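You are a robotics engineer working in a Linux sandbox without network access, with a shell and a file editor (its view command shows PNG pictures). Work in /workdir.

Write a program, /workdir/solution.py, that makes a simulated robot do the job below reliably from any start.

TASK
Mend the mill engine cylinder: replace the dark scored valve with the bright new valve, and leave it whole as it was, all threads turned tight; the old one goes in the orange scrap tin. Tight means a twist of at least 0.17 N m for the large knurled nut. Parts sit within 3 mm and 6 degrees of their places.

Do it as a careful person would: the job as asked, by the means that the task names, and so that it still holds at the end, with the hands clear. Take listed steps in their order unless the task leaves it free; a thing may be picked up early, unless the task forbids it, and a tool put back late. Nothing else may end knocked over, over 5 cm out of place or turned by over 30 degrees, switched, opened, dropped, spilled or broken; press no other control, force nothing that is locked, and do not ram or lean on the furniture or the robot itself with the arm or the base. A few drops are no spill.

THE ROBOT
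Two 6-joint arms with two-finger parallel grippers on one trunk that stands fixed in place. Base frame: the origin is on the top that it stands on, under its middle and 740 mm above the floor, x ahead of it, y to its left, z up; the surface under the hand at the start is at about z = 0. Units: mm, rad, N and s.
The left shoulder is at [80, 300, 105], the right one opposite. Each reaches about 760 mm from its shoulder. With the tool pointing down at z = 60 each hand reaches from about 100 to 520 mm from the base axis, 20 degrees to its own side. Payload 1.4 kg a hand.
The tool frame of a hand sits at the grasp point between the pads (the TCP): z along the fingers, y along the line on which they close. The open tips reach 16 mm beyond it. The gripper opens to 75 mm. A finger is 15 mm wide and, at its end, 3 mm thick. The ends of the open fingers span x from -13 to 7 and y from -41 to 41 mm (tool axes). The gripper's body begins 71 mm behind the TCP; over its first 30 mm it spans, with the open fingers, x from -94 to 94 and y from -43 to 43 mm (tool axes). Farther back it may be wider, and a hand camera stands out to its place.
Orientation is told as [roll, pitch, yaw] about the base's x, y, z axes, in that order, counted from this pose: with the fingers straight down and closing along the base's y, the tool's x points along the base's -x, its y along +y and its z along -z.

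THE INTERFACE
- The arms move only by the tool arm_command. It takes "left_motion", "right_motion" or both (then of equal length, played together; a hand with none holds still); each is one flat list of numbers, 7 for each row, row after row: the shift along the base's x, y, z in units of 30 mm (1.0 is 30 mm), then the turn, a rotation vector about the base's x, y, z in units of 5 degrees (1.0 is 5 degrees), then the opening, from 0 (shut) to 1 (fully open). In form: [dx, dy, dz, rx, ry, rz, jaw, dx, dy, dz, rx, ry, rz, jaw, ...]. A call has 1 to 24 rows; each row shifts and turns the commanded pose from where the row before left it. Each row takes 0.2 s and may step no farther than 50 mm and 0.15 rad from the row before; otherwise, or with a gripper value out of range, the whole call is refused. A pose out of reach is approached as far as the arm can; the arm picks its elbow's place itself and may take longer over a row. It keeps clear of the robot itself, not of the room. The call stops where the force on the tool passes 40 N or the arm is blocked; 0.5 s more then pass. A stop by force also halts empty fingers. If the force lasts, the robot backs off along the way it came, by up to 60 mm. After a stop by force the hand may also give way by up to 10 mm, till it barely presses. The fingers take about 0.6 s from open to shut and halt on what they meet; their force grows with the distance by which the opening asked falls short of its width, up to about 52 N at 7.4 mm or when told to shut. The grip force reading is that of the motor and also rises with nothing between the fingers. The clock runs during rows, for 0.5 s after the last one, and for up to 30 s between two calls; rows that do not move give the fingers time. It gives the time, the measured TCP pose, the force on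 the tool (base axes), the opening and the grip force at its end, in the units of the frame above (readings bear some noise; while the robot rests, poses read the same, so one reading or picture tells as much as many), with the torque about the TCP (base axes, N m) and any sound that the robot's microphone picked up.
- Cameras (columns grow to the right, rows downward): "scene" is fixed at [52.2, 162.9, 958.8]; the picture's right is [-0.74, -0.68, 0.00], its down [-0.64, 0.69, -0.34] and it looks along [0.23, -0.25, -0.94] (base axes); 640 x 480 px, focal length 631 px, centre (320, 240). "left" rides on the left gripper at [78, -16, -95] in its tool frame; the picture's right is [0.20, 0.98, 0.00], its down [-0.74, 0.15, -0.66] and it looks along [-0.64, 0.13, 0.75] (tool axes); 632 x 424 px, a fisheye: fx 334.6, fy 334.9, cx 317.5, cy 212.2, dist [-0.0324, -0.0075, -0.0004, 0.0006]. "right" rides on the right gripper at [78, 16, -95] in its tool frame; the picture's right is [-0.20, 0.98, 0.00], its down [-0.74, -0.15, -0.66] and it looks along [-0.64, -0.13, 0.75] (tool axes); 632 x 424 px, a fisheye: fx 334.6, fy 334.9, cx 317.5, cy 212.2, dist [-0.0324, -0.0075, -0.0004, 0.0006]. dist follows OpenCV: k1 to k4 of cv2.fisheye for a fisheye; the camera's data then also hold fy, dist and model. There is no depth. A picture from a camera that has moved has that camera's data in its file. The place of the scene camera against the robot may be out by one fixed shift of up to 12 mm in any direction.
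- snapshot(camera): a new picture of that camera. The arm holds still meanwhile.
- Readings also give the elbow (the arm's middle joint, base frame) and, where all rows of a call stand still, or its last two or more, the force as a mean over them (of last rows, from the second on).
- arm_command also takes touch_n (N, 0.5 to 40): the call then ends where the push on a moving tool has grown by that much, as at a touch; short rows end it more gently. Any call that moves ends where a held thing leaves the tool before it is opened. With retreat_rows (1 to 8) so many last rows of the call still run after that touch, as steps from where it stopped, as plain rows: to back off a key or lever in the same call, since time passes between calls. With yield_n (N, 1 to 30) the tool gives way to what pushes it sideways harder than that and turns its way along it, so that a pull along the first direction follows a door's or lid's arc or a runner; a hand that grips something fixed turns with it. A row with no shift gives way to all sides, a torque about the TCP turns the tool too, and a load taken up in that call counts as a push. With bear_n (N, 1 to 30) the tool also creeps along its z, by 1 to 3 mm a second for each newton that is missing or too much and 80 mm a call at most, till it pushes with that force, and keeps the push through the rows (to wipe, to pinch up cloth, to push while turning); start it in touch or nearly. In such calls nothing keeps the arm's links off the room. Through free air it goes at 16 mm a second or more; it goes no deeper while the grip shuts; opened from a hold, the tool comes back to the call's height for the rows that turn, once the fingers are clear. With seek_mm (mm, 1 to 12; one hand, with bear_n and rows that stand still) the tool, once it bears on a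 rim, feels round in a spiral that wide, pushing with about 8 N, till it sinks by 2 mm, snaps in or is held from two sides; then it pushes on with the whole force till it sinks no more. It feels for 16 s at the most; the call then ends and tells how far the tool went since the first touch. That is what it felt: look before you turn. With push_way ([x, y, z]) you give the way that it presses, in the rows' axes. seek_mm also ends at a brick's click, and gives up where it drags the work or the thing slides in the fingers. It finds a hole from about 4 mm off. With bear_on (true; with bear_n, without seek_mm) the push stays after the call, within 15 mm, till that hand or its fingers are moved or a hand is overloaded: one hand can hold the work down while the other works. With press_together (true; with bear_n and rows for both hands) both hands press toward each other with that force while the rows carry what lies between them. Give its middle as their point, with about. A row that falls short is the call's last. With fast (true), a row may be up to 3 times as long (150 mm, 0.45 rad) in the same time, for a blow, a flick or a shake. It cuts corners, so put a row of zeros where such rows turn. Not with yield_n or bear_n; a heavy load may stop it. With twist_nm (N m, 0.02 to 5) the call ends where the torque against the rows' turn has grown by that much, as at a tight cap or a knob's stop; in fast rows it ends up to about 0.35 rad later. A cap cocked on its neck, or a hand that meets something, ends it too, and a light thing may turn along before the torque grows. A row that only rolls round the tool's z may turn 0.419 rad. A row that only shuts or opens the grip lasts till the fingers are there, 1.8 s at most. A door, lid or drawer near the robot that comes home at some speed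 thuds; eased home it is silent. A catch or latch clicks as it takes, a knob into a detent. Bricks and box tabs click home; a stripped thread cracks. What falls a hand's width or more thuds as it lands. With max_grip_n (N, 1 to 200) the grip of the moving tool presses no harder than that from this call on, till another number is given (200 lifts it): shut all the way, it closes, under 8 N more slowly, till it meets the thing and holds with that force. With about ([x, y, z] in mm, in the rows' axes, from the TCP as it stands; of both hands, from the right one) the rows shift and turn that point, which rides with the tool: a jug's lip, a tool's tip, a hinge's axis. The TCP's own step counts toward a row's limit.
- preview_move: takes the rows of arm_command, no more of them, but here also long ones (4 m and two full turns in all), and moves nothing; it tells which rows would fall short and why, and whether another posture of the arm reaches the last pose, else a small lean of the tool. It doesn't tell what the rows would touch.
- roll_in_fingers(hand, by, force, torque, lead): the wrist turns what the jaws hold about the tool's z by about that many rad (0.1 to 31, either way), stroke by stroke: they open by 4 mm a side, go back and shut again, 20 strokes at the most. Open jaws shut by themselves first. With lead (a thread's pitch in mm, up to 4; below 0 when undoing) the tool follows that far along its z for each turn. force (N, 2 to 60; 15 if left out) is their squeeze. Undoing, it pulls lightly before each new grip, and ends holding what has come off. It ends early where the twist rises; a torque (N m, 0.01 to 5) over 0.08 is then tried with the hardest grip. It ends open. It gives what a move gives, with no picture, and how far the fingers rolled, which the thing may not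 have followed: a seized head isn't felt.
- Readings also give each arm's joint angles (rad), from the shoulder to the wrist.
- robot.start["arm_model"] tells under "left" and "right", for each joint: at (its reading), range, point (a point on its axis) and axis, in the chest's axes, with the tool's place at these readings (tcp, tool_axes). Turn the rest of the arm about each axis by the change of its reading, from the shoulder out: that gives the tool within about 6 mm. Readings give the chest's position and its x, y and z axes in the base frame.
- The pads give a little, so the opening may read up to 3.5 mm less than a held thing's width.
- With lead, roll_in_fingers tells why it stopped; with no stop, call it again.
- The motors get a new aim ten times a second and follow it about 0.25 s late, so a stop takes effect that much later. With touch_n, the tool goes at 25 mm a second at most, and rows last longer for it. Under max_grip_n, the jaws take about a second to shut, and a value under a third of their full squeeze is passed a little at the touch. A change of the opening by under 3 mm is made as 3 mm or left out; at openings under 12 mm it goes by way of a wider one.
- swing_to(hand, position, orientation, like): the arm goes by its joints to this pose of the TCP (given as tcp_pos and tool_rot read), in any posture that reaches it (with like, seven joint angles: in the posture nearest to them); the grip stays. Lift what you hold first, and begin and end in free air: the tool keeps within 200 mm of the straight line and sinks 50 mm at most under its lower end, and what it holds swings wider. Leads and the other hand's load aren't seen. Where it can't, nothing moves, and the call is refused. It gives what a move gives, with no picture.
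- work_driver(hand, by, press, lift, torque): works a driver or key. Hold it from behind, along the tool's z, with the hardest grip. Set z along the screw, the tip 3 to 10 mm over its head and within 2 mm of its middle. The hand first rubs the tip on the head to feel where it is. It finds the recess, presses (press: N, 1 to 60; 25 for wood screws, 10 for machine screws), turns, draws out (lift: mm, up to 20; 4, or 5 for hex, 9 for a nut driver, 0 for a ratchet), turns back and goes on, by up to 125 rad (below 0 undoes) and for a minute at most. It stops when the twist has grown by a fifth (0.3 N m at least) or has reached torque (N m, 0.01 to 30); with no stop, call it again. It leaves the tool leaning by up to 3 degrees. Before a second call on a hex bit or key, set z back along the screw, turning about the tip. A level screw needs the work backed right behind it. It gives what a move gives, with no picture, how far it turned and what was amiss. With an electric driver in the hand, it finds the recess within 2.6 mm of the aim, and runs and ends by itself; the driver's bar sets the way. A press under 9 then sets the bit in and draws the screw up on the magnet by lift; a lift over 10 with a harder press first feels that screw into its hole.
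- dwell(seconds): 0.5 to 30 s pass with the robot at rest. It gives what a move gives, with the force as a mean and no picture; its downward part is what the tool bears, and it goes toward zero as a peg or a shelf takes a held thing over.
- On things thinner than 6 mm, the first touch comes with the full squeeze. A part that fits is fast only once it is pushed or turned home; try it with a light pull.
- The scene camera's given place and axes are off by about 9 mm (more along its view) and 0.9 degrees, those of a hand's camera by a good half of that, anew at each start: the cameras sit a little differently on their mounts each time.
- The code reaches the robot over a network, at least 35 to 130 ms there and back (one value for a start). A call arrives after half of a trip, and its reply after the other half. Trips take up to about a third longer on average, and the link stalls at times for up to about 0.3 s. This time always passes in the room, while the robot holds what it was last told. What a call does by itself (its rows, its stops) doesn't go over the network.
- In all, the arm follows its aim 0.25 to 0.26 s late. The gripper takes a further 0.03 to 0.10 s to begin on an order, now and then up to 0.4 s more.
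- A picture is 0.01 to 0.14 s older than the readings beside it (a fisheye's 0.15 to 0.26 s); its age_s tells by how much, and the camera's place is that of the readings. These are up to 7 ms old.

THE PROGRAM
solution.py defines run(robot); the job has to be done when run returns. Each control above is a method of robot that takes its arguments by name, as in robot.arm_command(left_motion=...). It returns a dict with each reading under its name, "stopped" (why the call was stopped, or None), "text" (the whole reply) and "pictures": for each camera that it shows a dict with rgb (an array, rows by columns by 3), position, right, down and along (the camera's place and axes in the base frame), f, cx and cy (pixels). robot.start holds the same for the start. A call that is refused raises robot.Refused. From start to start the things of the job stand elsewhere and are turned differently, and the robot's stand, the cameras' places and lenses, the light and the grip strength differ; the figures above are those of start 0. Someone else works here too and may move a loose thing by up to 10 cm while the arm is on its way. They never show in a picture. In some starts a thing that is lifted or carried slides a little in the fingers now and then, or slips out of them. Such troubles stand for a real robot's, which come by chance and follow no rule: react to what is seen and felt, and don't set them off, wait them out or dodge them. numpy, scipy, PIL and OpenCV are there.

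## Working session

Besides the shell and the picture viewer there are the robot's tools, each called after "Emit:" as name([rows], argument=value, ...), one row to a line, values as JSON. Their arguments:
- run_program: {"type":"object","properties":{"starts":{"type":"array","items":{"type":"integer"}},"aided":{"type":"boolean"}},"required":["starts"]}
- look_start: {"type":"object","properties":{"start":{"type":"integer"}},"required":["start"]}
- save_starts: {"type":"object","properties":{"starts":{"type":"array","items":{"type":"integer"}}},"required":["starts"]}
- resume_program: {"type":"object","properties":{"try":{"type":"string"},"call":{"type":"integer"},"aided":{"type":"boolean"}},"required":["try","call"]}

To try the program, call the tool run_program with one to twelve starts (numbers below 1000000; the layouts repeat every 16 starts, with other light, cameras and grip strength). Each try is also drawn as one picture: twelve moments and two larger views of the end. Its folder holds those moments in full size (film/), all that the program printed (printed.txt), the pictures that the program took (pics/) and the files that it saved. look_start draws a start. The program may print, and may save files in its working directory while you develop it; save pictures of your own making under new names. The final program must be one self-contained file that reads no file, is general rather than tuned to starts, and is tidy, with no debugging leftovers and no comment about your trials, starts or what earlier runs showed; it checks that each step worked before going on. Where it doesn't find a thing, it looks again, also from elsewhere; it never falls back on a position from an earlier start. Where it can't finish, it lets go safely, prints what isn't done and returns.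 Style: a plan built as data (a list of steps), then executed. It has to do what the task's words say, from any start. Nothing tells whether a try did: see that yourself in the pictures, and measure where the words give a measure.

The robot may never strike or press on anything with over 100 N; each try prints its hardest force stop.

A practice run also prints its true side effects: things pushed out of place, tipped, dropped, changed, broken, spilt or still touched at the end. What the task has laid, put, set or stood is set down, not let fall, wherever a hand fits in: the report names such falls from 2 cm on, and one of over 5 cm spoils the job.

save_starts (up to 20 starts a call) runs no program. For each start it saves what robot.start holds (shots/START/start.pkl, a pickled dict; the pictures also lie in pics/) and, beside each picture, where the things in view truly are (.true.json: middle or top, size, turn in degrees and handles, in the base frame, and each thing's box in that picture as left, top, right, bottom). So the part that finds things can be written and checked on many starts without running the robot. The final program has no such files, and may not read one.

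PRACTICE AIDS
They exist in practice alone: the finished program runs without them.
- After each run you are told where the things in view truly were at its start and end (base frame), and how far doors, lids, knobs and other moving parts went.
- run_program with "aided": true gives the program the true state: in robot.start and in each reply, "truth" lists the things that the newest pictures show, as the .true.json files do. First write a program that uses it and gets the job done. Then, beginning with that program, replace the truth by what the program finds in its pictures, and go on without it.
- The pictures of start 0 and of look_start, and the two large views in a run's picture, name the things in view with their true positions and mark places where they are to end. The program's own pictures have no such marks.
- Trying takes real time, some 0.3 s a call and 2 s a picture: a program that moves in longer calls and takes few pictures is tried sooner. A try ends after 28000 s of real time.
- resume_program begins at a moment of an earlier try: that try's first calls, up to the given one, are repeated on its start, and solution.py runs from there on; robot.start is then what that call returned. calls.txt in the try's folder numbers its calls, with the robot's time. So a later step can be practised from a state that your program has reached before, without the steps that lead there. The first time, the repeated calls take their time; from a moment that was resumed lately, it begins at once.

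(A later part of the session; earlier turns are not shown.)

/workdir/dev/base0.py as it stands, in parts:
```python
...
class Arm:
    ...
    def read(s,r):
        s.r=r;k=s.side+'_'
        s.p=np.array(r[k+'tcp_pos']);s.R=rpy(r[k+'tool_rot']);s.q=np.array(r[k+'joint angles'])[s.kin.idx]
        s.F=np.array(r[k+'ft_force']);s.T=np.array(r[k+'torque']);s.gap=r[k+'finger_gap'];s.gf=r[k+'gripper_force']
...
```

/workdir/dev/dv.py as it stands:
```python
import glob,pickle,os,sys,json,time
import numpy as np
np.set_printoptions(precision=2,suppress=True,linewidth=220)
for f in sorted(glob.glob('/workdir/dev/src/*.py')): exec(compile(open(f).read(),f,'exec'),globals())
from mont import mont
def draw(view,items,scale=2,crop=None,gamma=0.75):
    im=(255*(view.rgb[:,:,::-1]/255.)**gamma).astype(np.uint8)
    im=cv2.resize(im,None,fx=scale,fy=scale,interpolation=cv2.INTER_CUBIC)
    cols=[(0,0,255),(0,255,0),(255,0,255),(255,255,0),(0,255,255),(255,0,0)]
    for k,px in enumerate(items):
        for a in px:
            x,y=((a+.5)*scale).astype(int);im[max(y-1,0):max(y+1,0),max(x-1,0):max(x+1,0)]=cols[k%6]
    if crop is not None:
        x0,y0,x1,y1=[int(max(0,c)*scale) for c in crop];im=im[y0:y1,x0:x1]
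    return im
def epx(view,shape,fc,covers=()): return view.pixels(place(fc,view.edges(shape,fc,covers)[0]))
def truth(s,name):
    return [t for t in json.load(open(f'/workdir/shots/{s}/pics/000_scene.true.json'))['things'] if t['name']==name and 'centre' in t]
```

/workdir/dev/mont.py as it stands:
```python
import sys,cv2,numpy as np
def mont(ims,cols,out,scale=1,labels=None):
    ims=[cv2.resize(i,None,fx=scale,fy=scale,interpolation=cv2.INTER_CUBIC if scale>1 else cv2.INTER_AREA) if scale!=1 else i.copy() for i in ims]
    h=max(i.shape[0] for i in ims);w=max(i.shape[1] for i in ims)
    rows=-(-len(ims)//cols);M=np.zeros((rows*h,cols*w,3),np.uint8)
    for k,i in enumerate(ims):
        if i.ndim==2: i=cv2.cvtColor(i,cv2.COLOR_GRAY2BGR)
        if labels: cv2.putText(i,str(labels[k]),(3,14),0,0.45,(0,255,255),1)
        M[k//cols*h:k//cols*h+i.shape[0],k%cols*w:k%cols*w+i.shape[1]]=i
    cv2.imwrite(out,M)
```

```bash
cd /workdir/dev; cat dbg.py monkey.py res.py lg.sh; cat dry.py | head -120
```

```text
import pickle, time, traceback, builtins, base64, zlib
np.set_printoptions(precision=1,suppress=True,linewidth=220)
LOG=[];STATES=[];_out=open('log.txt','w');_t0=time.time();RB=[None];RESUME=None;TMAX=1500;STOP_AFTER=99
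def say(*a): builtins.print(*a,file=_out,flush=True)
def print(*a): say('PRINT',tag(),*a);builtins.print(*a)
def tag(): return '#%d t=%.0f'%(RB[0].n,RB[0].t)
def dump(): pickle.dump(LOG,open('log.pkl','wb'));pickle.dump(STATES,open('states.pkl','wb'));pickle.dump(CALLS,open('calls.pkl','wb'))
class Stop(BaseException): pass
class Spy:
    def __init__(s,robot,n=0): s.r=robot;s.start=robot.start;s.Refused=robot.Refused;s.n=n;s.truth=robot.start.get('truth');s.t=s.t0=robot.start.get('time_s',0);s.W=None;s.known={}
    def __getattr__(s,name):
        def call(**kw):
            if s.t-s.t0>TMAX: raise Stop()
            r=getattr(s.r,name)(**kw);s.n+=1;s.t=r.get('time_s',s.t)
            s.truth=r.get('truth')
            if name=='snapshot':
                LOG.append(dict(n=s.n,side=kw['camera'],pic={k:v for k,v in r['pictures'][kw['camera']].items() if k!='rgb'},truth=s.truth))
            extra=[l[:150] for l in r['text'].split('\n') if not l.startswith(('left_','right_','chest','time_s','taken','head pan','stops so far')) and 'joints allow' not in l and l.strip()]
            if extra or r['stopped']: say('   !#%d'%s.n,r['stopped'],extra)
            return r
        return call
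SHORT={'bright new valve':'new','blue valve chest':'chest','bright chest plate':'plate','large knurled nut':'nut','orange scrap tin':'tin','blue mill cylinder':'cyl','dark scored valve':'old'}
def tr(*names):
    R=RB[0];T=[t for t in (R.truth or []) if 'centre' in t]
    for t in T:
        if t['name']=='blue mill cylinder' and R.W is None: R.W=inverse(flat(*t['centre'][:2],0,t['yaw']*DEG))
    if R.W is None: return ''
    out=[]
    for t in T:
        k=SHORT.get(t['name'],'old' if 'valve' in t['name'] and ('dark' in t['name'] or 'scored' in t['name']) else None)
        if k and (not names or any(k in n for n in names)): out.append('%s%s/%.0f/%s'%(k,place(R.W,t['centre']).round().astype(int).tolist(),wrapped(t.get('yaw',0)*DEG+yaw_of(R.W))/DEG,t.get('tilt')))
    return 'TRUE '+' '.join(out).replace(', ',',')
def fr(f): return 'None' if f is None else '%s/%.1f/%.1f'%(f[:3,3].round(1),yaw_of(f)/DEG,np.arccos(np.clip(f[2,2],-1,1))/DEG)
def hand(A):
    T=A.tool;return '%s p%s z%s yaw%.0f F%s Tz%.2f gap%.1f/%.0f'%(A.side[0],T[:3,3],T[:2,2]/DEG,np.arctan2(-T[0,1],T[1,1])/DEG,A.force.round(),A.torque[2],A.gap,A.grip_force)
_snap=Arm.snap
def snap(self):
    v=_snap(self)
    LOG[-1].update(tool=self.tool,mount=self.mount.copy(),gap=self.gap,joints=self.joints.copy(),offsets=self.offsets.copy(),root=self.root.copy())
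    return v
Arm.snap=snap
_look=Bench.look
def look(self,arm,**k):
    b=arm.tool;v=_look(self,arm,**k)
    LOG[-1].update(before=b,tool=arm.tool,root=arm.root.copy(),held=arm.held and arm.held.name,grip=arm.grip,parts={k:(p.frame,p.fitted) for k,p in self.parts.items()},after=arm.offsets.copy())
    say('      look',tag(),arm.side[0],'%.2f'%v.agree,'at',arm.tool[:3,3],'moved',step_between(b,arm.tool)[:3],*(['held %.2f'%getattr(v,'held_agree',-1),arm.grip[:3,3],arm.grip[:2,2]/DEG] if arm.held else []))
    return v
Bench.look=look
def trace(name,fmt,indent='    '):
    f=globals()[name]
    def g(*a,**k):
        try: r=f(*a,**k)
        except Trouble as e:
            say(indent+name,tag(),'RAISED',e);raise
        say(indent+name,tag(),*fmt(r,*a,**k));return r
    g.__name__=name;globals()[name]=g
trace('close_on',lambda r,A,p,*a:(hand(A),tr(p.name)))
trace('touch_down',lambda r,A,g,m:('%.1f'%r,hand(A),fr(A.tool@A.grip),tr(A.held.name)))
trace('rises_when_pulled',lambda r,A,z:(r,'%.1f'%(A.tool[2,3]-z),hand(A),tr('nut')))
trace('pull_tight',lambda r,B,A,n,h:(r,hand(A),tr('nut')))
trace('watch',lambda r,B,A,p,*a:(p.name,fr(r),tr(p.name)))
trace('inspect',lambda r,B,p,pos:(p.name,pos,r and r.side,fr(p.frame),tr(p.name)),'  ')
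trace('work_out_pose',lambda r,B,v,p,pos:(len(v),fr(r[0]),'%.2f'%r[1],'sup %.0f'%r[2]))
trace('grasp',lambda r,B,A,p,g:(p.name,hand(A),tr(p.name)),'  ')
trace('put_down',lambda r,B,A,*a:(hand(A),tr()),'  ')
trace('let_go',lambda r,A,*a:(hand(A),))
trace('line_up',lambda r,B,A,g,*a:('miss',step_between(A.tool,g())*np.r_[1,1,1,[1/DEG]*3]))
trace('insert',lambda r,B,p,h:(p.name,tr(p.name)),'  ')
trace('relay',lambda r,B,p,h:(p.name,tr(p.name)),'  ')
trace('calibrate_mount',lambda r,s,m:('%.2f'%r[1],step_between(m,r[0])*np.r_[1,1,1,[1/DEG]*3]))
_follow=Arm.follow
def follow(self,path,**o):
    r=_follow(self,path,**o)
    if o.get('fast') and self.jaw==0: say('    stroke',tag(),r,hand(self),tr('nut'))
    elif len(path)==1 and self.jaw==0 and not self.held: say('      tw %.2f'%self.torque[2],'%.1f'%(self.heading(self.tool)/DEG))
    return r
Arm.follow=follow
CALLS=[]
_play=Arm.play
def play(self,path,**o):
    a,j,s=self.aim.copy(),self.joints.copy(),self.sag.copy();r=None
    try:
        r=_play(self,path,**o);return r
    finally: CALLS.append(dict(n=self.robot.n,side=self.side,aim0=a,j0=j,sag=s,path=np.array(path),aim=self.aim.copy(),j=self.joints.copy(),held=self.held and self.held.name,jaw=self.jaw,r=r,o=o,F=self.force,T=self.torque,by=[f.name for f in traceback.extract_stack(limit=8)]))
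Arm.play=play
trace('seating_error',lambda r,B,A,p:('%.2f'%r,fr(p.frame),tr(p.name)))
def save_state(B):
    return dict(n=B.robot.n,state=B.state.copy(),doubt=B.doubt,main=B.main and B.main.side,clutter=list(B.clutter),W=B.robot.W,
        parts={k:{a:v for a,v in vars(p).items() if a in('frame','fitted','sure')} for k,p in B.parts.items()},
        arms=[{a:(v and v.name if a=='held' else v) for a,v in vars(A).items() if a!='robot'} for A in B.arms])
def load_state(robot,S):
    B=object.__new__(Bench);B.robot=robot;B.parts=make_parts();B.cylinder=cylinder_shape();B.clutter=S['clutter'];B.state=S['state'];B.doubt=S['doubt'];B.arms=[]
    for k,d in S['parts'].items(): vars(B.parts[k]).update(d)
    for d in S['arms']:
        A=object.__new__(Arm);vars(A).update(d);A.robot=robot;A.held=B.parts.get(d['held']);vars(A).setdefault('barred',[]);B.arms.append(A)
    B.main=next((A for A in B.arms if A.side==S['main']),None);robot.n=S['n'];robot.W=S['W']
    return B
_carry=carry_out
def carry_out(B,step,name,*a):
    k=next(i for i,p in enumerate(PLAN) if p[0] is step and p[1]==name)
    STATES.append((k,pickle.dumps(save_state(B))))
    say('=== %d'%k,step.__name__,name,tag(),'real %.0f'%(time.time()-_t0))
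    ok=_carry(B,step,name,*a)
    say('--- %d'%k,ok,tag(),'cyl',B.state[12:14],'%.1f'%(B.state[14]/DEG),'off',(B.state[:12]*1e3).round().astype(int),tr());dump()
    if k>=STOP_AFTER: raise Stop()
    return ok
_run=run
def run(robot):
    RB[0]=R=Spy(robot);tr()
    try:
        if RESUME is None: _run(R)
        else:
            k,S=pickle.loads(zlib.decompress(base64.b64decode(RESUME)));B=load_state(R,pickle.loads(S))
            for step,name,_ in PLAN[k:]:
                if not carry_out(B,step,name): break
    except Stop: say('STOP')
    except Exception: say(traceback.format_exc());builtins.print(traceback.format_exc()[-300:])
    dump()

TMAX=2300
MK=dict(rng=None,left=5,last=-1)
_follow2=Arm.follow
def follow(self,path,**o):
    by=[f.name for f in traceback.extract_stack(limit=5)]
    if MK['rng'] is None: MK['rng']=np.random.default_rng(int(np.abs(self.robot.start['pictures']['scene']['position']).sum()*1000))
    g=MK['rng']
    if self.held and MK['left'] and 'travel' in by and len(path)>3 and g.random()<0.33 and MK['last']!=len(STATES):
        zs=[(self.tool_at(j)@self.grip)[:3,3] for j in path];w=np.array([(1 if z[2]<150 else .1)*(2 if length(z[:2])<90 else 1) for z in zs])
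        k=g.choice(len(path),p=w/w.sum());MK['left']-=1;MK['last']=len(STATES)
        _follow2(self,path[:k+1]);say('MONKEY',tag(),self.held.name,fr(self.tool@self.grip))
        self.set_jaw(self.gap+7);self.set_jaw(0)
    return _follow2(self,path,**o)
Arm.follow=follow
"""res.py RUN STEP [extra python lines]: builds solution.py that resumes at a step; prints the call number."""
import sys,glob,pickle,zlib,base64,os
d=sorted(glob.glob('/workdir/runs/'+sys.argv[1]+'*'))[0]
k,S=next(s for s in pickle.load(open(d+'/states.pkl','rb')) if s[0]==int(sys.argv[2]))
open('/tmp/res_extra.py','w').write('RESUME=%r\n'%base64.b64encode(zlib.compress(pickle.dumps((k,S)))).decode()+'\n'.join(sys.argv[3:])+'\n')
os.system('/workdir/dev/mk.sh /tmp/res_extra.py');print(os.path.basename(d),'call',pickle.loads(S)['n'])
#!/bin/bash
# lg.sh RUN from to [all]
d=$(ls -d /workdir/runs/$1* | head -1)
sed -n "/^=== $2 /,/^--- ${3:-$2} /p" $d/log.txt | { [ -n "$4" ] && cat || grep -v "      look\|line_up"; } | sed 's/TRUE new.*chest.*plate.*/TRUE../' | awk '/      tw/{printf "%s ",$2; next} {print}' | cut -c1-200
exec(open("/workdir/dev/dv.py").read())
import traceback
LAY=[int(a) for a in sys.argv[1:]] or range(16)
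class Refused(Exception): pass
def go(s,vpose=None,tpose=None,verbose=False):
    global watch,inspect,touch_down,rises_when_pulled,pull_tight,calibrate,put_down,grasp
    st=pickle.load(open(f'/workdir/shots/{s}/start.pkl','rb'))
    class R: start=st
    R.Refused=Refused
    allt=[t for f in glob.glob(f'/workdir/shots/{s}/pics/*.true.json') for t in json.load(open(f))['things'] if 'centre' in t]
    g=lambda n:next((t for t in allt if t['name']==n),None)
    c=g('blue valve chest')['centre'];W=flat(c[0],c[1],0,-np.pi/2);Wi=inverse(W)
    B=Bench(R);B.assume_cylinder(W);B.main=B.arms[0];T=[0];notes=[]
    t=g('bright new valve');V=Wi@flat(*t['centre'],t['yaw']*DEG)
    if s==5: V=V@pose(axes=turn((np.pi/2,0,0)))
    if s==7: V=V@pose(axes=turn((np.pi,0,0)))
    if s==9:
        up=unit(np.array([.39,-.35,.85]));V=pose(V[:3,3],turn((0,0,133*DEG))@turn(unit(np.cross(up,UP))*np.arccos(up[2])))
    t=g('orange scrap tin');truth={'new valve':V if vpose is None else vpose,'tin':Wi@flat(*t['centre'],t['yaw']*DEG) if tpose is None else tpose}
    for k,f in truth.items(): B.parts[k].frame=pose(f[:3,3])
    def play(self,path,**o):
        for j in path:
            over=np.maximum(self.limits[:,0]-j,j-self.limits[:,1]).max()
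            if over>0.02: notes.append('limit%.2f'%over)
            T[0]+=0.2
        T[0]+=0.7;self.aim=self.joints=np.clip(path[-1],*self.limits.T);self.gap=self.jaw*75
        if self.jaw==0: self.gap=self.w
        if o.get('twist_nm'): return B.cur.frame[2,3]>119
        return True
    Arm.play=play;Arm.FRICTION=np.zeros(6)
    class VV: agree=1
    Bench.look=lambda s,a,**k:(setattr(a,'oriented',True),VV)[1]
    def close(arm,part,width,force=200): arm.w=width;B.cur=part;arm.set_jaw(0)
    globals()['close_on']=close
    def watch(b,a,p,*k): p.sure=True;return p.seat if p.fitted else p.frame
    def inspect(b,p,pos):
        arm=onlooker(b,p,pos);notes.append('see %s %s'%(p.name[:3],arm.side[0]))
        engage(b,arm);Y=[]
        for _ in range(2):
            tool,yaw=next(viewpoints(b,arm,p,pos,Y),(None,None))
            if tool is None: notes.append('1view');break
            Y.append(yaw);travel(b,arm,tool)
        if p.name in truth: p.frame=truth.pop(p.name)
        p.sure=True;return arm
    def touch_down(a,g,m): a.slide(g);T[0]+=2;return 0
    rises_when_pulled=lambda *a:True
    pull_tight=lambda *a:True
    def se(b,a,p): travel(b,a,a.leaning(hand_pose(UP*150,a.heading(a.tool)+np.pi/2)));return 0
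    globals()['seating_error']=se
    def calibrate(b,a): a.calibrated=True;travel(b,a,a.root@hand_pose(a.pivots[0]*(1,1,0)+(170,0,100),0,25*DEG))
    def pd(b,a,sp,ax,h=None):
        p=a.held;_pd(b,a,sp,ax,h);notes.append('%s>%s%s%s'%(p.name[:3],a.side[0],sp()[:2].round().astype(int).tolist(),'' if ax[2,2]<-.999 else '/%.0f'%(np.arccos(-ax[2,2])/DEG)))
    def gr(b,a,p,g):
        z=(p.frame@inverse(g))[2,2]
        if z>-.999 or g[2,3]>p.grip_depth: notes.append('grasp %s/%.0f+%.0f'%(p.name[:3],np.arccos(-z)/DEG,g[2,3]-p.grip_depth))
        _gr(b,a,p,g)
    put_down=pd;grasp=gr;t0=time.time()
    try:
        engage(B,B.main)
        for step,n,_ in PLAN[2:]: step(B,B.parts.get(n))
        ok='OK'
    except Trouble as e: ok='FAIL %s %s: %s'%(step.__name__,n,e);verbose and traceback.print_exc()
    print(s,ok,'%.0fs cpu %.0f'%(T[0],time.time()-t0),*notes,flush=True)
_pd=put_down;_gr=grasp
if __name__=='__main__':
    for s in LAY: go(s,verbose=len(LAY)==1)
```

```bash
cd /workdir/runs; for s in 80 85 89; do echo "#### $s"; grep -E "MONKEY|PRINT|^  inspect|^=== |^  relay|^  grasp" 018_start$s/log.txt | cut -c1-170 | awk '/MONKEY/{f=1} f' | head -48; done
```

```text
#### 80
MONKEY #209 t=281 plate [-75.6  38.5 131.2]/12.2/1.9
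PRINT #211 t=283 take_off: the plate slipped out of the fingers
  inspect #223 t=306 plate [-75.7  38.5  31.3] left [-83.2  34.2  30.3]/42.2/18.0 TRUE plate[-83,35,32]/42/19
=== 5 take_off chest #223 t=306 real 478
  grasp #242 t=325 chest l p[  1.6   0.7 152.5] z[-0.  -0.3] yaw0 F[-1.  2. -6.] Tz0.00 gap49.7/52 TRUE chest[2,1,144]/0/0
MONKEY #243 t=328 chest [-90.2  41.6 130.4]/14.3/1.2
PRINT #245 t=330 take_off: the chest slipped out of the fingers
  inspect #253 t=340 chest [-91.6  41.7  22. ] left [-132.3   40.3   32.6]/31.9/15.4 TRUE chest[-132,40,34]/32/15
=== 6 scrap old valve #253 t=340 real 523
  inspect #257 t=351 tin [207.5  75.   23. ] left [203.5  79.1  23. ]/-0.1/0.0 TRUE tin[200,75,23]/0/0
  grasp #272 t=366 old valve l p[  1.4   0.4 126.9] z[ 0.3 -0. ] yaw-0 F[-1.  2. -2.] Tz-0.04 gap21.3/52 TRUE old[1,0,112]/0/0
=== 7 put_back new valve #279 t=378 real 573
  inspect #299 t=413 new valve [235.   -5.   20.5] right [234.7  -4.2  20.5]/-24.5/0.0 TRUE new[234,-4,21]/156/0
  grasp #309 t=433 new valve r p[234.1  -4.3  78.2] z[-0.1 -0.4] yaw65 F[ 0.  1. -1.] Tz0.02 gap23.1/51 TRUE new[235,-4,64]/156/0
  relay #316 t=447 new valve TRUE new[158,-40,21]/-43/0
  inspect #323 t=466 new valve [158.2 -39.4  20.5] left [159.1 -38.9  20.5]/137.7/0.0 TRUE new[158,-40,21]/-43/0
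  grasp #342 t=490 new valve l p[157.8 -38.4  83.1] z[0.6 0.1] yaw-42 F[-0.  2. -1.] Tz0.00 gap21.3/52 TRUE new[159,-40,67]/-43/1
=== 8 put_back chest #372 t=523 real 753
  grasp #410 t=556 chest l p[-138.8   35.9   80. ] z[14.7  0.9] yaw31 F[-0.  1. -6.] Tz0.00 gap49.7/52 TRUE chest[-136,36,71]/32/14
=== 9 put_back plate #442 t=591 real 832
  relay #442 t=591 RAISED neither hand can take the plate
PRINT #442 t=591 put_back: neither hand can take the plate
  relay #443 t=592 RAISED neither hand can take the plate
PRINT #443 t=592 put_back: neither hand can take the plate
  relay #444 t=594 RAISED neither hand can take the plate
PRINT #444 t=594 put_back: neither hand can take the plate
  relay #444 t=594 RAISED neither hand can take the plate
PRINT #444 t=594 put_back: neither hand can take the plate
  relay #444 t=594 RAISED neither hand can take the plate
PRINT #444 t=594 put_back: neither hand can take the plate
  relay #444 t=594 RAISED neither hand can take the plate
PRINT #444 t=594 put_back: neither hand can take the plate
  relay #444 t=594 RAISED neither hand can take the plate
PRINT #444 t=594 put_back: neither hand can take the plate
  relay #444 t=594 RAISED neither hand can take the plate
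PRINT #444 t=594 put_back: neither hand can take the plate
=== 13 stand_clear None #444 t=594 real 835
PRINT #445 t=598 Not done: put the plate back; screw the rear nut on tight; screw the front nut on tight; see that the old valve is in the tin
#### 85
MONKEY #94 t=129 rear nut [-118.9   -0.6   82.7]/76.6/0.3
PRINT #96 t=131 take_off: the rear nut slipped out of the fingers
  inspect #102 t=141 rear nut [-119.3   -1.1   18.5] left [-117.5   -2.3   18.5]/82.5/0.0 TRUE nut[-117,-2,19]/-64/0 nut[29,0,118]/0/0
=== 3 take_off front nut #102 t=141 real 198
=== 4 take_off plate #198 t=272 real 439
  grasp #215 t=290 plate l p[  2.5  -0.8 158.4] z[ 0.5 -0. ] yaw-0 F[ 1.  0. -3.] Tz0.01 gap49.8/56 TRUE plate[2,-1,143]/0/0
=== 5 take_off chest #223 t=303 real 479
  grasp #244 t=325 chest l p[  2.6   0.1 153.8] z[ 0.2 -0.4] yaw-0 F[-0.  1. -4.] Tz0.02 gap49.8/56 TRUE chest[3,0,144]/0/0
MONKEY #245 t=328 chest [-78.1  77.2 121.5]/23.3/1.4
PRINT #247 t=330 take_off: the chest slipped out of the fingers
  inspect #257 t=344 chest [-78.5  77.   22. ] left [-72.1  92.5  27.8]/7.8/8.8 TRUE chest[-71,92,28]/8/9
=== 6 scrap old valve #257 t=344 real 535
  inspect #261 t=352 tin [200.   77.5  23. ] left [202.9  79.   23. ]/-0.1/0.0 TRUE tin[200,75,23]/0/0
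  grasp #276 t=368 old valve l p[  0.8   0.6 125.3] z[ 0.2 -0.2] yaw0 F[ 0.  0. -2.] Tz-0.01 gap21.3/56 TRUE old[1,0,111]/0/0
MONKEY #277 t=371 old valve [101.6  47.5 146.2]/17.1/18.1
PRINT #279 t=373 scrap: the old valve slipped out of the fingers
  inspect #285 t=383 old valve [102.   47.7  20.5] left [100.4  47.2  20.5]/16.4/0.0 TRUE old[101,48,21]/17/0
  grasp #298 t=401 old valve l p[101.5  50.8  79.2] z[0.  0.5] yaw106 F[ 1. -0. -2.] Tz-0.02 gap23.2/56 TRUE old[101,50,64]/16/0
=== 7 put_back new valve #305 t=411 real 631
  inspect #310 t=419 new valve [192.5 -90.    8.5] left [194.  -93.8  11. ]/18.9/90.0 TRUE new[193,-93,11]/-160/90
  grasp #338 t=462 new valve r p[ 198.8 -103.3   65.2] z[-10.4  34.6] yaw108 F[ 0. -0. -2.] Tz0.00 gap23.2/56 TRUE new[196,-94,54]/-161/90
MONKEY #339 t=465 new valve [208.1 -82.   61.2]/58.5/68.1
  relay #341 t=467 RAISED the new valve slipped out of the fingers
PRINT #341 t=467 put_back: the new valve slipped out of the fingers
  inspect #350 t=486 new valve [207.8 -82.3   8.5] left [ 211.8 -117.6    8.5]/-45.5/180.0 TRUE new[212,-118,9]/134/180
  grasp #362 t=502 new valve l p[ 207.1 -109.8   63.2] z[ 22.9 -23.5] yaw-45 F[ 0.  0. -2.] Tz0.03 gap21.3/56 TRUE new[211,-118,47]/134/179
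  relay #370 t=522 new valve TRUE new[-234,122,24]/-19/90
  inspect #375 t=533 new valve [-230.2  120.2   20.5] left [-234.8  118.4   24. ]/-163.2/90.0 TRUE new[-234,122,24]/-19/90
  grasp #389 t=556 new valve l p[-224.1  120.8   78.2] z[-32.8  -1.9] yaw-178 F[ 0.  0. -2.] Tz0.00 gap21.3/56 TRUE new[-234,121,66]/95/90
  relay #397 t=572 new valve TRUE new[-230,120,21]/-177/0
  inspect #402 t=583 new valve [-230.5  119.    20.5] left [-229.5  120.1   20.5]/2.7/0.0 TRUE new[-230,120,21]/-177/0
  grasp #421 t=606 new valve l p[-228.7  121.1   77.3] z[0.1 0.3] yaw3 F[-0. -1. -1.] Tz0.07 gap21.3/56 TRUE new[-230,121,63]/-177/0
PRINT #564 t=728 put_back: the new valve does not go in
  inspect #571 t=737 new valve [-169.8   90.2   20.5] left [-168.3   91.3   20.5]/45.8/0.0 TRUE new[-169,91,21]/-134/0
  grasp #586 t=755 new valve l p[-167.8   91.5   79.9] z[ 0.2 -0.4] yaw46 F[ 0. -0. -1.] Tz0.03 gap21.3/56 TRUE new[-169,91,64]/-134/0
=== 8 put_back chest #610 t=785 real 1136
  grasp #623 t=801 chest l p[-68.4  91.1  65.8] z[-0.3 -1.3] yaw12 F[ 1.  0. -4.] Tz0.03 gap49.8/56 TRUE chest[-67,90,56]/11/1
=== 9 put_back plate #668 t=846 real 1206
  grasp #682 t=862 plate l p[-209.7   -3.    73.9] z[ 0.1 -0.1] yaw47 F[ 0.  0. -3.] Tz-0.02 gap49.8/56 TRUE plate[-209,-3,59]/47/0
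MONKEY #683 t=864 plate [-113.6   28.1  113.8]/24.9/3.6
PRINT #685 t=867 put_back: the plate slipped out of the fingers
  inspect #696 t=886 plate [-113.4   28.5   17. ] None [-113.4   28.5  115.5]/24.9/3.7 TRUE plate[-128,38,17]/17/0
  inspect #707 t=908 plate [-137.5   35.    17. ] left [-128.8   37.5   17. ]/17.1/0.0 TRUE plate[-128,38,17]/17/0
  relay #707 t=908 RAISED neither hand can take the plate
PRINT #707 t=908 put_back: neither hand can take the plate
  relay #708 t=910 RAISED neither hand can take the plate
PRINT #708 t=910 put_back: neither hand can take the plate
  relay #708 t=910 RAISED neither hand can take the plate
#### 89
MONKEY #199 t=250 front nut [-119.1   60.3   63.3]/46.1/0.2
PRINT #201 t=252 take_off: the front nut slipped out of the fingers
  inspect #207 t=260 front nut [-119.7   60.1   18.5] left [-118.8   60.9   18.5]/37.5/0.0 TRUE nut[-120,-1,19]/-63/0 nut[-118,60,19]/-88/0
=== 4 take_off plate #207 t=260 real 451
  grasp #225 t=282 plate l p[  2.1  -0.3 154.8] z[ 0.1 -0.3] yaw-1 F[-1.  1. -4.] Tz-0.01 gap49.6/55 TRUE plate[1,-1,141]/0/0
MONKEY #226 t=286 plate [-157.5   24.6   92.7]/33.8/2.0
PRINT #228 t=288 take_off: the plate slipped out of the fingers
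  inspect #234 t=296 plate [-158.1   23.9   17. ] left [-162.4   20.3   17. ]/33.9/0.0 TRUE plate[-162,20,17]/34/0
=== 5 take_off chest #234 t=296 real 496
  grasp #260 t=322 chest l p[  1.7   0.7 154.3] z[ 0.2 -0.1] yaw0 F[-0.  1. -4.] Tz-0.01 gap49.8/56 TRUE chest[2,0,145]/0/0
MONKEY #261 t=325 chest [-159.7  103.6   99.1]/36.7/0.4
PRINT #263 t=328 take_off: the chest slipped out of the fingers
  inspect #273 t=341 chest [-160.8  102.8   22. ] left [-158.8  104.4   22. ]/36.7/0.0 TRUE chest[-157,104,22]/37/0
=== 6 scrap old valve #273 t=341 real 553
  inspect #277 t=349 tin [160.  80.  23.] left [154.1  69.6  23. ]/80.3/0.0 TRUE tin[153,67,23]/-100/0
  grasp #289 t=363 old valve l p[  0.3   0.1 124.9] z[-0.2  0. ] yaw-0 F[ 1.  1. -0.] Tz0.01 gap21.4/55 TRUE old[1,0,111]/0/0
MONKEY #290 t=364 old valve [  0.5   0.  120.9]/-0.0/0.1
PRINT #292 t=366 scrap: the old valve slipped out of the fingers
  inspect #298 t=373 old valve [ 0.9 -0.1 90.5] left [-1.2 -0.9 90.5]/0.4/0.0 TRUE old[-1,0,91]/0/0
  grasp #366 t=429 RAISED the left hand is held up
PRINT #366 t=429 scrap: the left hand is held up
  grasp #382 t=448 old valve l p[ -3.1  -0.6 151.8] z[0.3 0.4] yaw0 F[-1.  1. -2.] Tz0.03 gap21.4/55 TRUE old[-1,0,135]/-1/1
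=== 7 put_back new valve #389 t=459 real 735
  inspect #394 t=467 new valve [ 97.5 -85.    8.5] left [ 95.  -84.2  15. ]/-50.0/28.0 TRUE new[94,-83,15]/-49/29
  grasp #411 t=487 new valve l p[ 93.  -91.2  70.8] z[-2.1 29. ] yaw-56 F[-0.  0. -1.] Tz-0.02 gap21.4/55 TRUE new[93,-84,56]/-50/28
MONKEY #563 t=607 new valve [-109.9   63.9  118.6]/22.6/3.1
PRINT #565 t=609 put_back: the new valve slipped out of the fingers
  inspect #573 t=618 new valve [-110.2   63.9   20.5] None [-110.2   63.9  118.2]/22.7/3.2 TRUE new[-104,66,21]/21/0
  inspect #579 t=633 new valve [-47.5  87.5  20.5] None [-110.2   63.9  118.2]/22.7/3.2 TRUE new[-104,66,21]/21/0
  inspect #585 t=646 new valve [-100.    70.    20.5] None [-110.2   63.9  118.2]/22.7/3.2 TRUE new[-104,66,21]/21/0
  inspect #606 t=684 new valve [-50.   87.5  20.5] None [-110.2   63.9  118.2]/22.7/3.2 TRUE new[-104,66,21]/21/0
  inspect #610 t=695 new valve [-47.5  90.   20.5] None [-110.2   63.9  118.2]/22.7/3.2 TRUE new[-104,66,21]/21/0
  inspect #614 t=706 new valve [-47.5  90.   20.5] None [-110.2   63.9  118.2]/22.7/3.2 TRUE new[-104,66,21]/21/0
  inspect #650 t=770 new valve [-50.   90.   20.5] None [-110.2   63.9  118.2]/22.7/3.2 TRUE new[-104,66,21]/21/0
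  inspect #654 t=781 new valve [-50.   90.   20.5] None [-110.2   63.9  118.2]/22.7/3.2 TRUE new[-104,66,21]/21/0
  inspect #658 t=792 new valve [-47.5  90.   20.5] None [-110.2   63.9  118.2]/22.7/3.2 TRUE new[-104,66,21]/21/0
PRINT #658 t=792 put_back: the new valve is nowhere to be seen
  inspect #665 t=806 new valve [-110.2   63.9   20.5] None [-110.2   63.9  118.2]/22.7/3.2 TRUE new[-104,66,21]/21/0
  inspect #671 t=820 new valve [-47.5  87.5  20.5] None [-110.2   63.9  118.2]/22.7/3.2 TRUE new[-104,66,21]/21/0
  inspect #677 t=833 new valve [-100.    70.    20.5] None [-110.2   63.9  118.2]/22.7/3.2 TRUE new[-104,66,21]/21/0
  inspect #698 t=871 new valve [-50.   87.5  20.5] None [-110.2   63.9  118.2]/22.7/3.2 TRUE new[-104,66,21]/21/0
  inspect #702 t=882 new valve [-47.5  90.   20.5] None [-110.2   63.9  118.2]/22.7/3.2 TRUE new[-104,66,21]/21/0
  inspect #706 t=893 new valve [-47.5  90.   20.5] None [-110.2   63.9  118.2]/22.7/3.2 TRUE new[-104,66,21]/21/0
  inspect #728 t=937 new valve [-47.5  90.   20.5] None [-110.2   63.9  118.2]/22.7/3.2 TRUE new[-104,66,21]/21/0
  inspect #732 t=948 new valve [-50.   90.   20.5] None [-110.2   63.9  118.2]/22.7/3.2 TRUE new[-104,66,21]/21/0
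  inspect #736 t=958 new valve [-50.   90.   20.5] None [-110.2   63.9  118.2]/22.7/3.2 TRUE new[-104,66,21]/21/0
PRINT #736 t=958 put_back: the new valve is nowhere to be seen
  inspect #742 t=971 new valve [-110.2   63.9   20.5] None [-110.2   63.9  118.2]/22.7/3.2 TRUE new[-104,66,21]/21/0
```

```bash
cd /workdir/runs; ls | tr '\n' ' '; echo; for s in 90 81; do echo "#### $s"; grep -n -B6 -A8 "not where it should be" 018_start$s/log.txt | grep -v "      tw" | cut -c1-190 | head -24; done
```

```text
003_start0 004_start1 005_start1 005_start10 005_start15 006_start2 007_start2 008_start1 008_start2 009_start2 010_start13 010_start5 010_start7 010_start9 011_start0 011_start1 011_start11 011_start15 011_start2 012_start17 012_start18 012_start21 012_start25 013_start48 013_start51 013_start52 013_start53 013_start55 013_start56 013_start58 013_start59 013_start60 013_start61 013_start62 013_start63 014_start62 014_start64 014_start71 014_start74 014_start75 014_start79 015_start62 016_start62 017_start62 018_start80 018_start81 018_start83 018_start84 018_start85 018_start87 018_start89 018_start90 018_start91 018_start93 018_start94 018_start95 
#### 90
255-      look #467 t=542 l 0.46 at [  2.2   1.7 149. ] moved [-0.6  0.3  0.5]
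256-      look #469 t=546 l 0.59 at [  3.4  -1.9 153. ] moved [ 1.  -1.7  0.9]
257-    seating_error #469 t=546 0.18 [  0.4  -0.4 106.9]/0.0/0.2 TRUE plate[0,0,107]/0/0
258---- 9 True #469 t=546 cyl [292.7 123.7] -90.5 off [  2  15 -15   6   8 -18   0   0   0   0   0   0] TRUE new[-1,0,91]/-180/0 chest[0,0,92]/0/0 plate[0,0,107]/0/0 nut[-163,34,19]/-61/0 nu
259-=== 10 screw_on rear nut #469 t=546 real 799
260-      look #472 t=551 l 0.63 at [-118.4   -1.5   78.3] moved [0.8 1.6 0.7]
261:    watch #472 t=551 RAISED the rear nut is not where it should be
262:  grasp #472 t=551 RAISED the rear nut is not where it should be
263:  insert #472 t=551 RAISED the rear nut is not where it should be
264:PRINT #472 t=551 screw_on: the rear nut is not where it should be
265-    let_go #473 t=552 l p[-117.8   -2.4   78.9] z[0.4 0. ] yaw84 F[ 0.  0. -0.] Tz-0.01 gap60.6/0
266-      look #476 t=555 l 0.50 at [-117.4   -2.4   81.5] moved [ 0.4 -0.1 -0.3]
267-      look #478 t=559 l 0.62 at [-162.7   36.    80.7] moved [ 0.2 -0.2 -0.1]
268-      look #480 t=563 l 0.87 at [-161.4   34.9   81.3] moved [1.7 0.1 0.4]
269-    work_out_pose #480 t=563 2 [-163.4   34.1   18.3]/22.5/0.4 0.82 sup 87
270-  inspect #480 t=563 rear nut [-119.6   -2.2   18.5] left [-163.4   34.1   18.5]/82.5/0.0 TRUE nut[-163,34,19]/-61/0 nut[-119,59,19]/-85/0
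271-      look #483 t=569 l 0.55 at [-165.    33.5   75.6] moved [-2.5  0.2 -0.5]
272-    watch #483 t=569 rear nut [-163.6   34.7   17.5]/82.5/0.1 TRUE nut[-163,34,19]/-61/0 nut[-119,59,19]/-85/0
#### 81
395-      look #742 t=787 l 0.71 at [ -1.5  -0.3 130. ] moved [-0.   0.8 -0.8]
396-      look #744 t=791 l 0.70 at [  2.4  -1.5 152.7] moved [ 1.3 -1.   0.9]
397-    seating_error #744 t=791 0.70 [-0.6 -0.3 91.7]/-0.3/4.2 TRUE new[0,0,91]/-1/0
398---- 7 True #744 t=791 cyl [247.5 128.8] -88.6 off [-31   8  -7   4   9  23   0   0   0   0   0   0] TRUE new[0,0,91]/-1/0 chest[-178,91,22]/46/0 plate[-56,115,23]/56/165 nut[-26,98,20]/-
399-=== 8 put_back chest #744 t=791 real 1183
400-      look #747 t=797 l 0.56 at [-182.    89.2   78.1] moved [-0.6  0.2  1.6]
401:    watch #747 t=797 RAISED the chest is not where it should be
402:  grasp #747 t=797 RAISED the chest is not where it should be
403:  insert #747 t=797 RAISED the chest is not where it should be
404:PRINT #747 t=797 put_back: the chest is not where it should be
405-      look #749 t=798 l 0.56 at [-180.7   88.3   89.4] moved [-1.3  0.4  0.1]
406-      look #751 t=800 l 0.70 at [-175.3   31.5   92.3] moved [ 1.3  1.  -1.1]
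407-      look #753 t=804 l 0.96 at [-174.4   30.4   92.6] moved [ 2.3 -0.1 -0. ]
408-      look #755 t=808 l 0.45 at [-212.1    3.9   93.5] moved [-3.5 -0.4  0.2]
409-  inspect #755 t=808 chest [-179.9   90.2   22. ] None [-179.9   90.2   22. ]/46.5/0.0 TRUE chest[-194,14,22]/46/0
410-      look #759 t=816 l 0.61 at [-197.2   13.9   91.3] moved [ 1.3 -0.3  0.4]
411-      look #761 t=820 l 1.00 at [-177.    33.4   92. ] moved [ 2.9  0.5 -0.1]
412-      look #763 t=824 l 0.59 at [-211.6    2.7   93. ] moved [-2.6 -0.3  0.3]
```

```bash
cd /workdir/runs; sed -n '/^MONKEY #290/,/held up/p' 018_start89/log.txt | cut -c1-170 | head -60
```

```text
MONKEY #290 t=364 old valve [  0.5   0.  120.9]/-0.0/0.1
  put_down #292 t=366 RAISED the old valve slipped out of the fingers
PRINT #292 t=366 scrap: the old valve slipped out of the fingers
    let_go #293 t=367 l p[ -0.4   0.7 134.6] z[-0.4 -0.1] yaw-0 F[ 0.  1. -0.] Tz0.01 gap18.0/0
      look #296 t=369 l 0.71 at [  1.1  -0.6 154.6] moved [0.7 0.1 0.8]
      look #298 t=373 l 0.67 at [  2.9  -1.7 154.1] moved [ 0.7 -1.1  0.8]
    work_out_pose #298 t=373 2 [-1.2 -0.9 92.8]/0.4/0.4 0.62 sup 97
  inspect #298 t=373 old valve [ 0.9 -0.1 90.5] left [-1.2 -0.9 90.5]/0.4/0.0 TRUE old[-1,0,91]/0/0
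      look #301 t=380 l 0.71 at [  0.1  -0.6 152.3] moved [ 0.2 -0.3  2.3]
    watch #301 t=380 old valve [-1.1  0.1 90.7]/-0.3/0.8 TRUE old[-1,0,91]/0/0
      look #303 t=381 l 0.69 at [ -0.    1.8 125.9] moved [-0.3  0.   0.1]
    watch #303 t=381 old valve [-0.9  0.6 90.5]/-0.5/0.7 TRUE old[-1,0,91]/0/0
    line_up #305 t=383 miss [-0.4 -0.9 -1.7 -0.3  0.6 -0.5]
      look #307 t=385 l 0.68 at [  0.1   1.7 123.6] moved [-0.5  0.2  1.1]
    watch #307 t=385 old valve [-0.8 -0.7 91.7]/0.1/0.9 TRUE old[-1,0,90]/0/0
      look #319 t=393 l 0.69 at [  0.1   1.8 123.1] moved [-0.9  0.6  1.4]
    watch #319 t=393 old valve [-0.9 -0.2 91.2]/-0.1/0.9 TRUE old[-1,0,90]/0/0
      look #331 t=402 l 0.69 at [  0.1   1.7 122.6] moved [-0.4 -0.   0.8]
    watch #331 t=402 old valve [-1.  -0.1 90.9]/0.0/1.2 TRUE old[-1,0,90]/0/0
      look #343 t=411 l 0.69 at [  0.1   1.7 122.5] moved [-0.2  0.2  0.2]
    watch #343 t=411 old valve [-0.9 -0.  90.7]/-0.2/1.2 TRUE old[-1,0,90]/0/0
      look #355 t=420 l 0.69 at [  0.1   1.6 122.5] moved [-0.1  0.   0.2]
    watch #355 t=420 old valve [-0.8 -0.4 91.1]/-0.2/1.1 TRUE old[-1,0,90]/0/0
    line_up #366 t=429 RAISED the left hand is held up
```

```bash
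cd /workdir/dev; cp -r src ../old/src_018; cat ed.py; python - <<'E'
exec(open('ed.py').read())
E
sed -n 1,40p dv.py
```

```text
def sub(p,old,new,cnt=1):
    p='/workdir/dev/src/'+p+'.py' if '.' not in p else p
    s=open(p).read();assert s.count(old)>=1,('missing',p,old[:60]);assert cnt==0 or s.count(old)==cnt,('many',p,old[:60])
    open(p,'w').write(s.replace(old,new))
def between(p,a,b,new):
    p='/workdir/dev/src/'+p+'.py' if '.' not in p else p
    s=open(p).read();i=s.index(a);j=len(s) if b is None else s.index(b,i+1)
    open(p,'w').write(s[:i]+new+s[j:])
import glob,pickle,os,sys,json,time
import numpy as np
np.set_printoptions(precision=2,suppress=True,linewidth=220)
for f in sorted(glob.glob('/workdir/dev/src/*.py')): exec(compile(open(f).read(),f,'exec'),globals())
from mont import mont
def draw(view,items,scale=2,crop=None,gamma=0.75):
    im=(255*(view.rgb[:,:,::-1]/255.)**gamma).astype(np.uint8)
    im=cv2.resize(im,None,fx=scale,fy=scale,interpolation=cv2.INTER_CUBIC)
    cols=[(0,0,255),(0,255,0),(255,0,255),(255,255,0),(0,255,255),(255,0,0)]
    for k,px in enumerate(items):
        for a in px:
            x,y=((a+.5)*scale).astype(int);im[max(y-1,0):max(y+1,0),max(x-1,0):max(x+1,0)]=cols[k%6]
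    if crop is not None:
        x0,y0,x1,y1=[int(max(0,c)*scale) for c in crop];im=im[y0:y1,x0:x1]
    return im
def epx(view,shape,fc,covers=()): return view.pixels(place(fc,view.edges(shape,fc,covers)[0]))
def truth(s,name):
    return [t for t in json.load(open(f'/workdir/shots/{s}/pics/000_scene.true.json'))['things'] if t['name']==name and 'centre' in t]cp: cannot create directory '../old/src_018': No such file or directory
```

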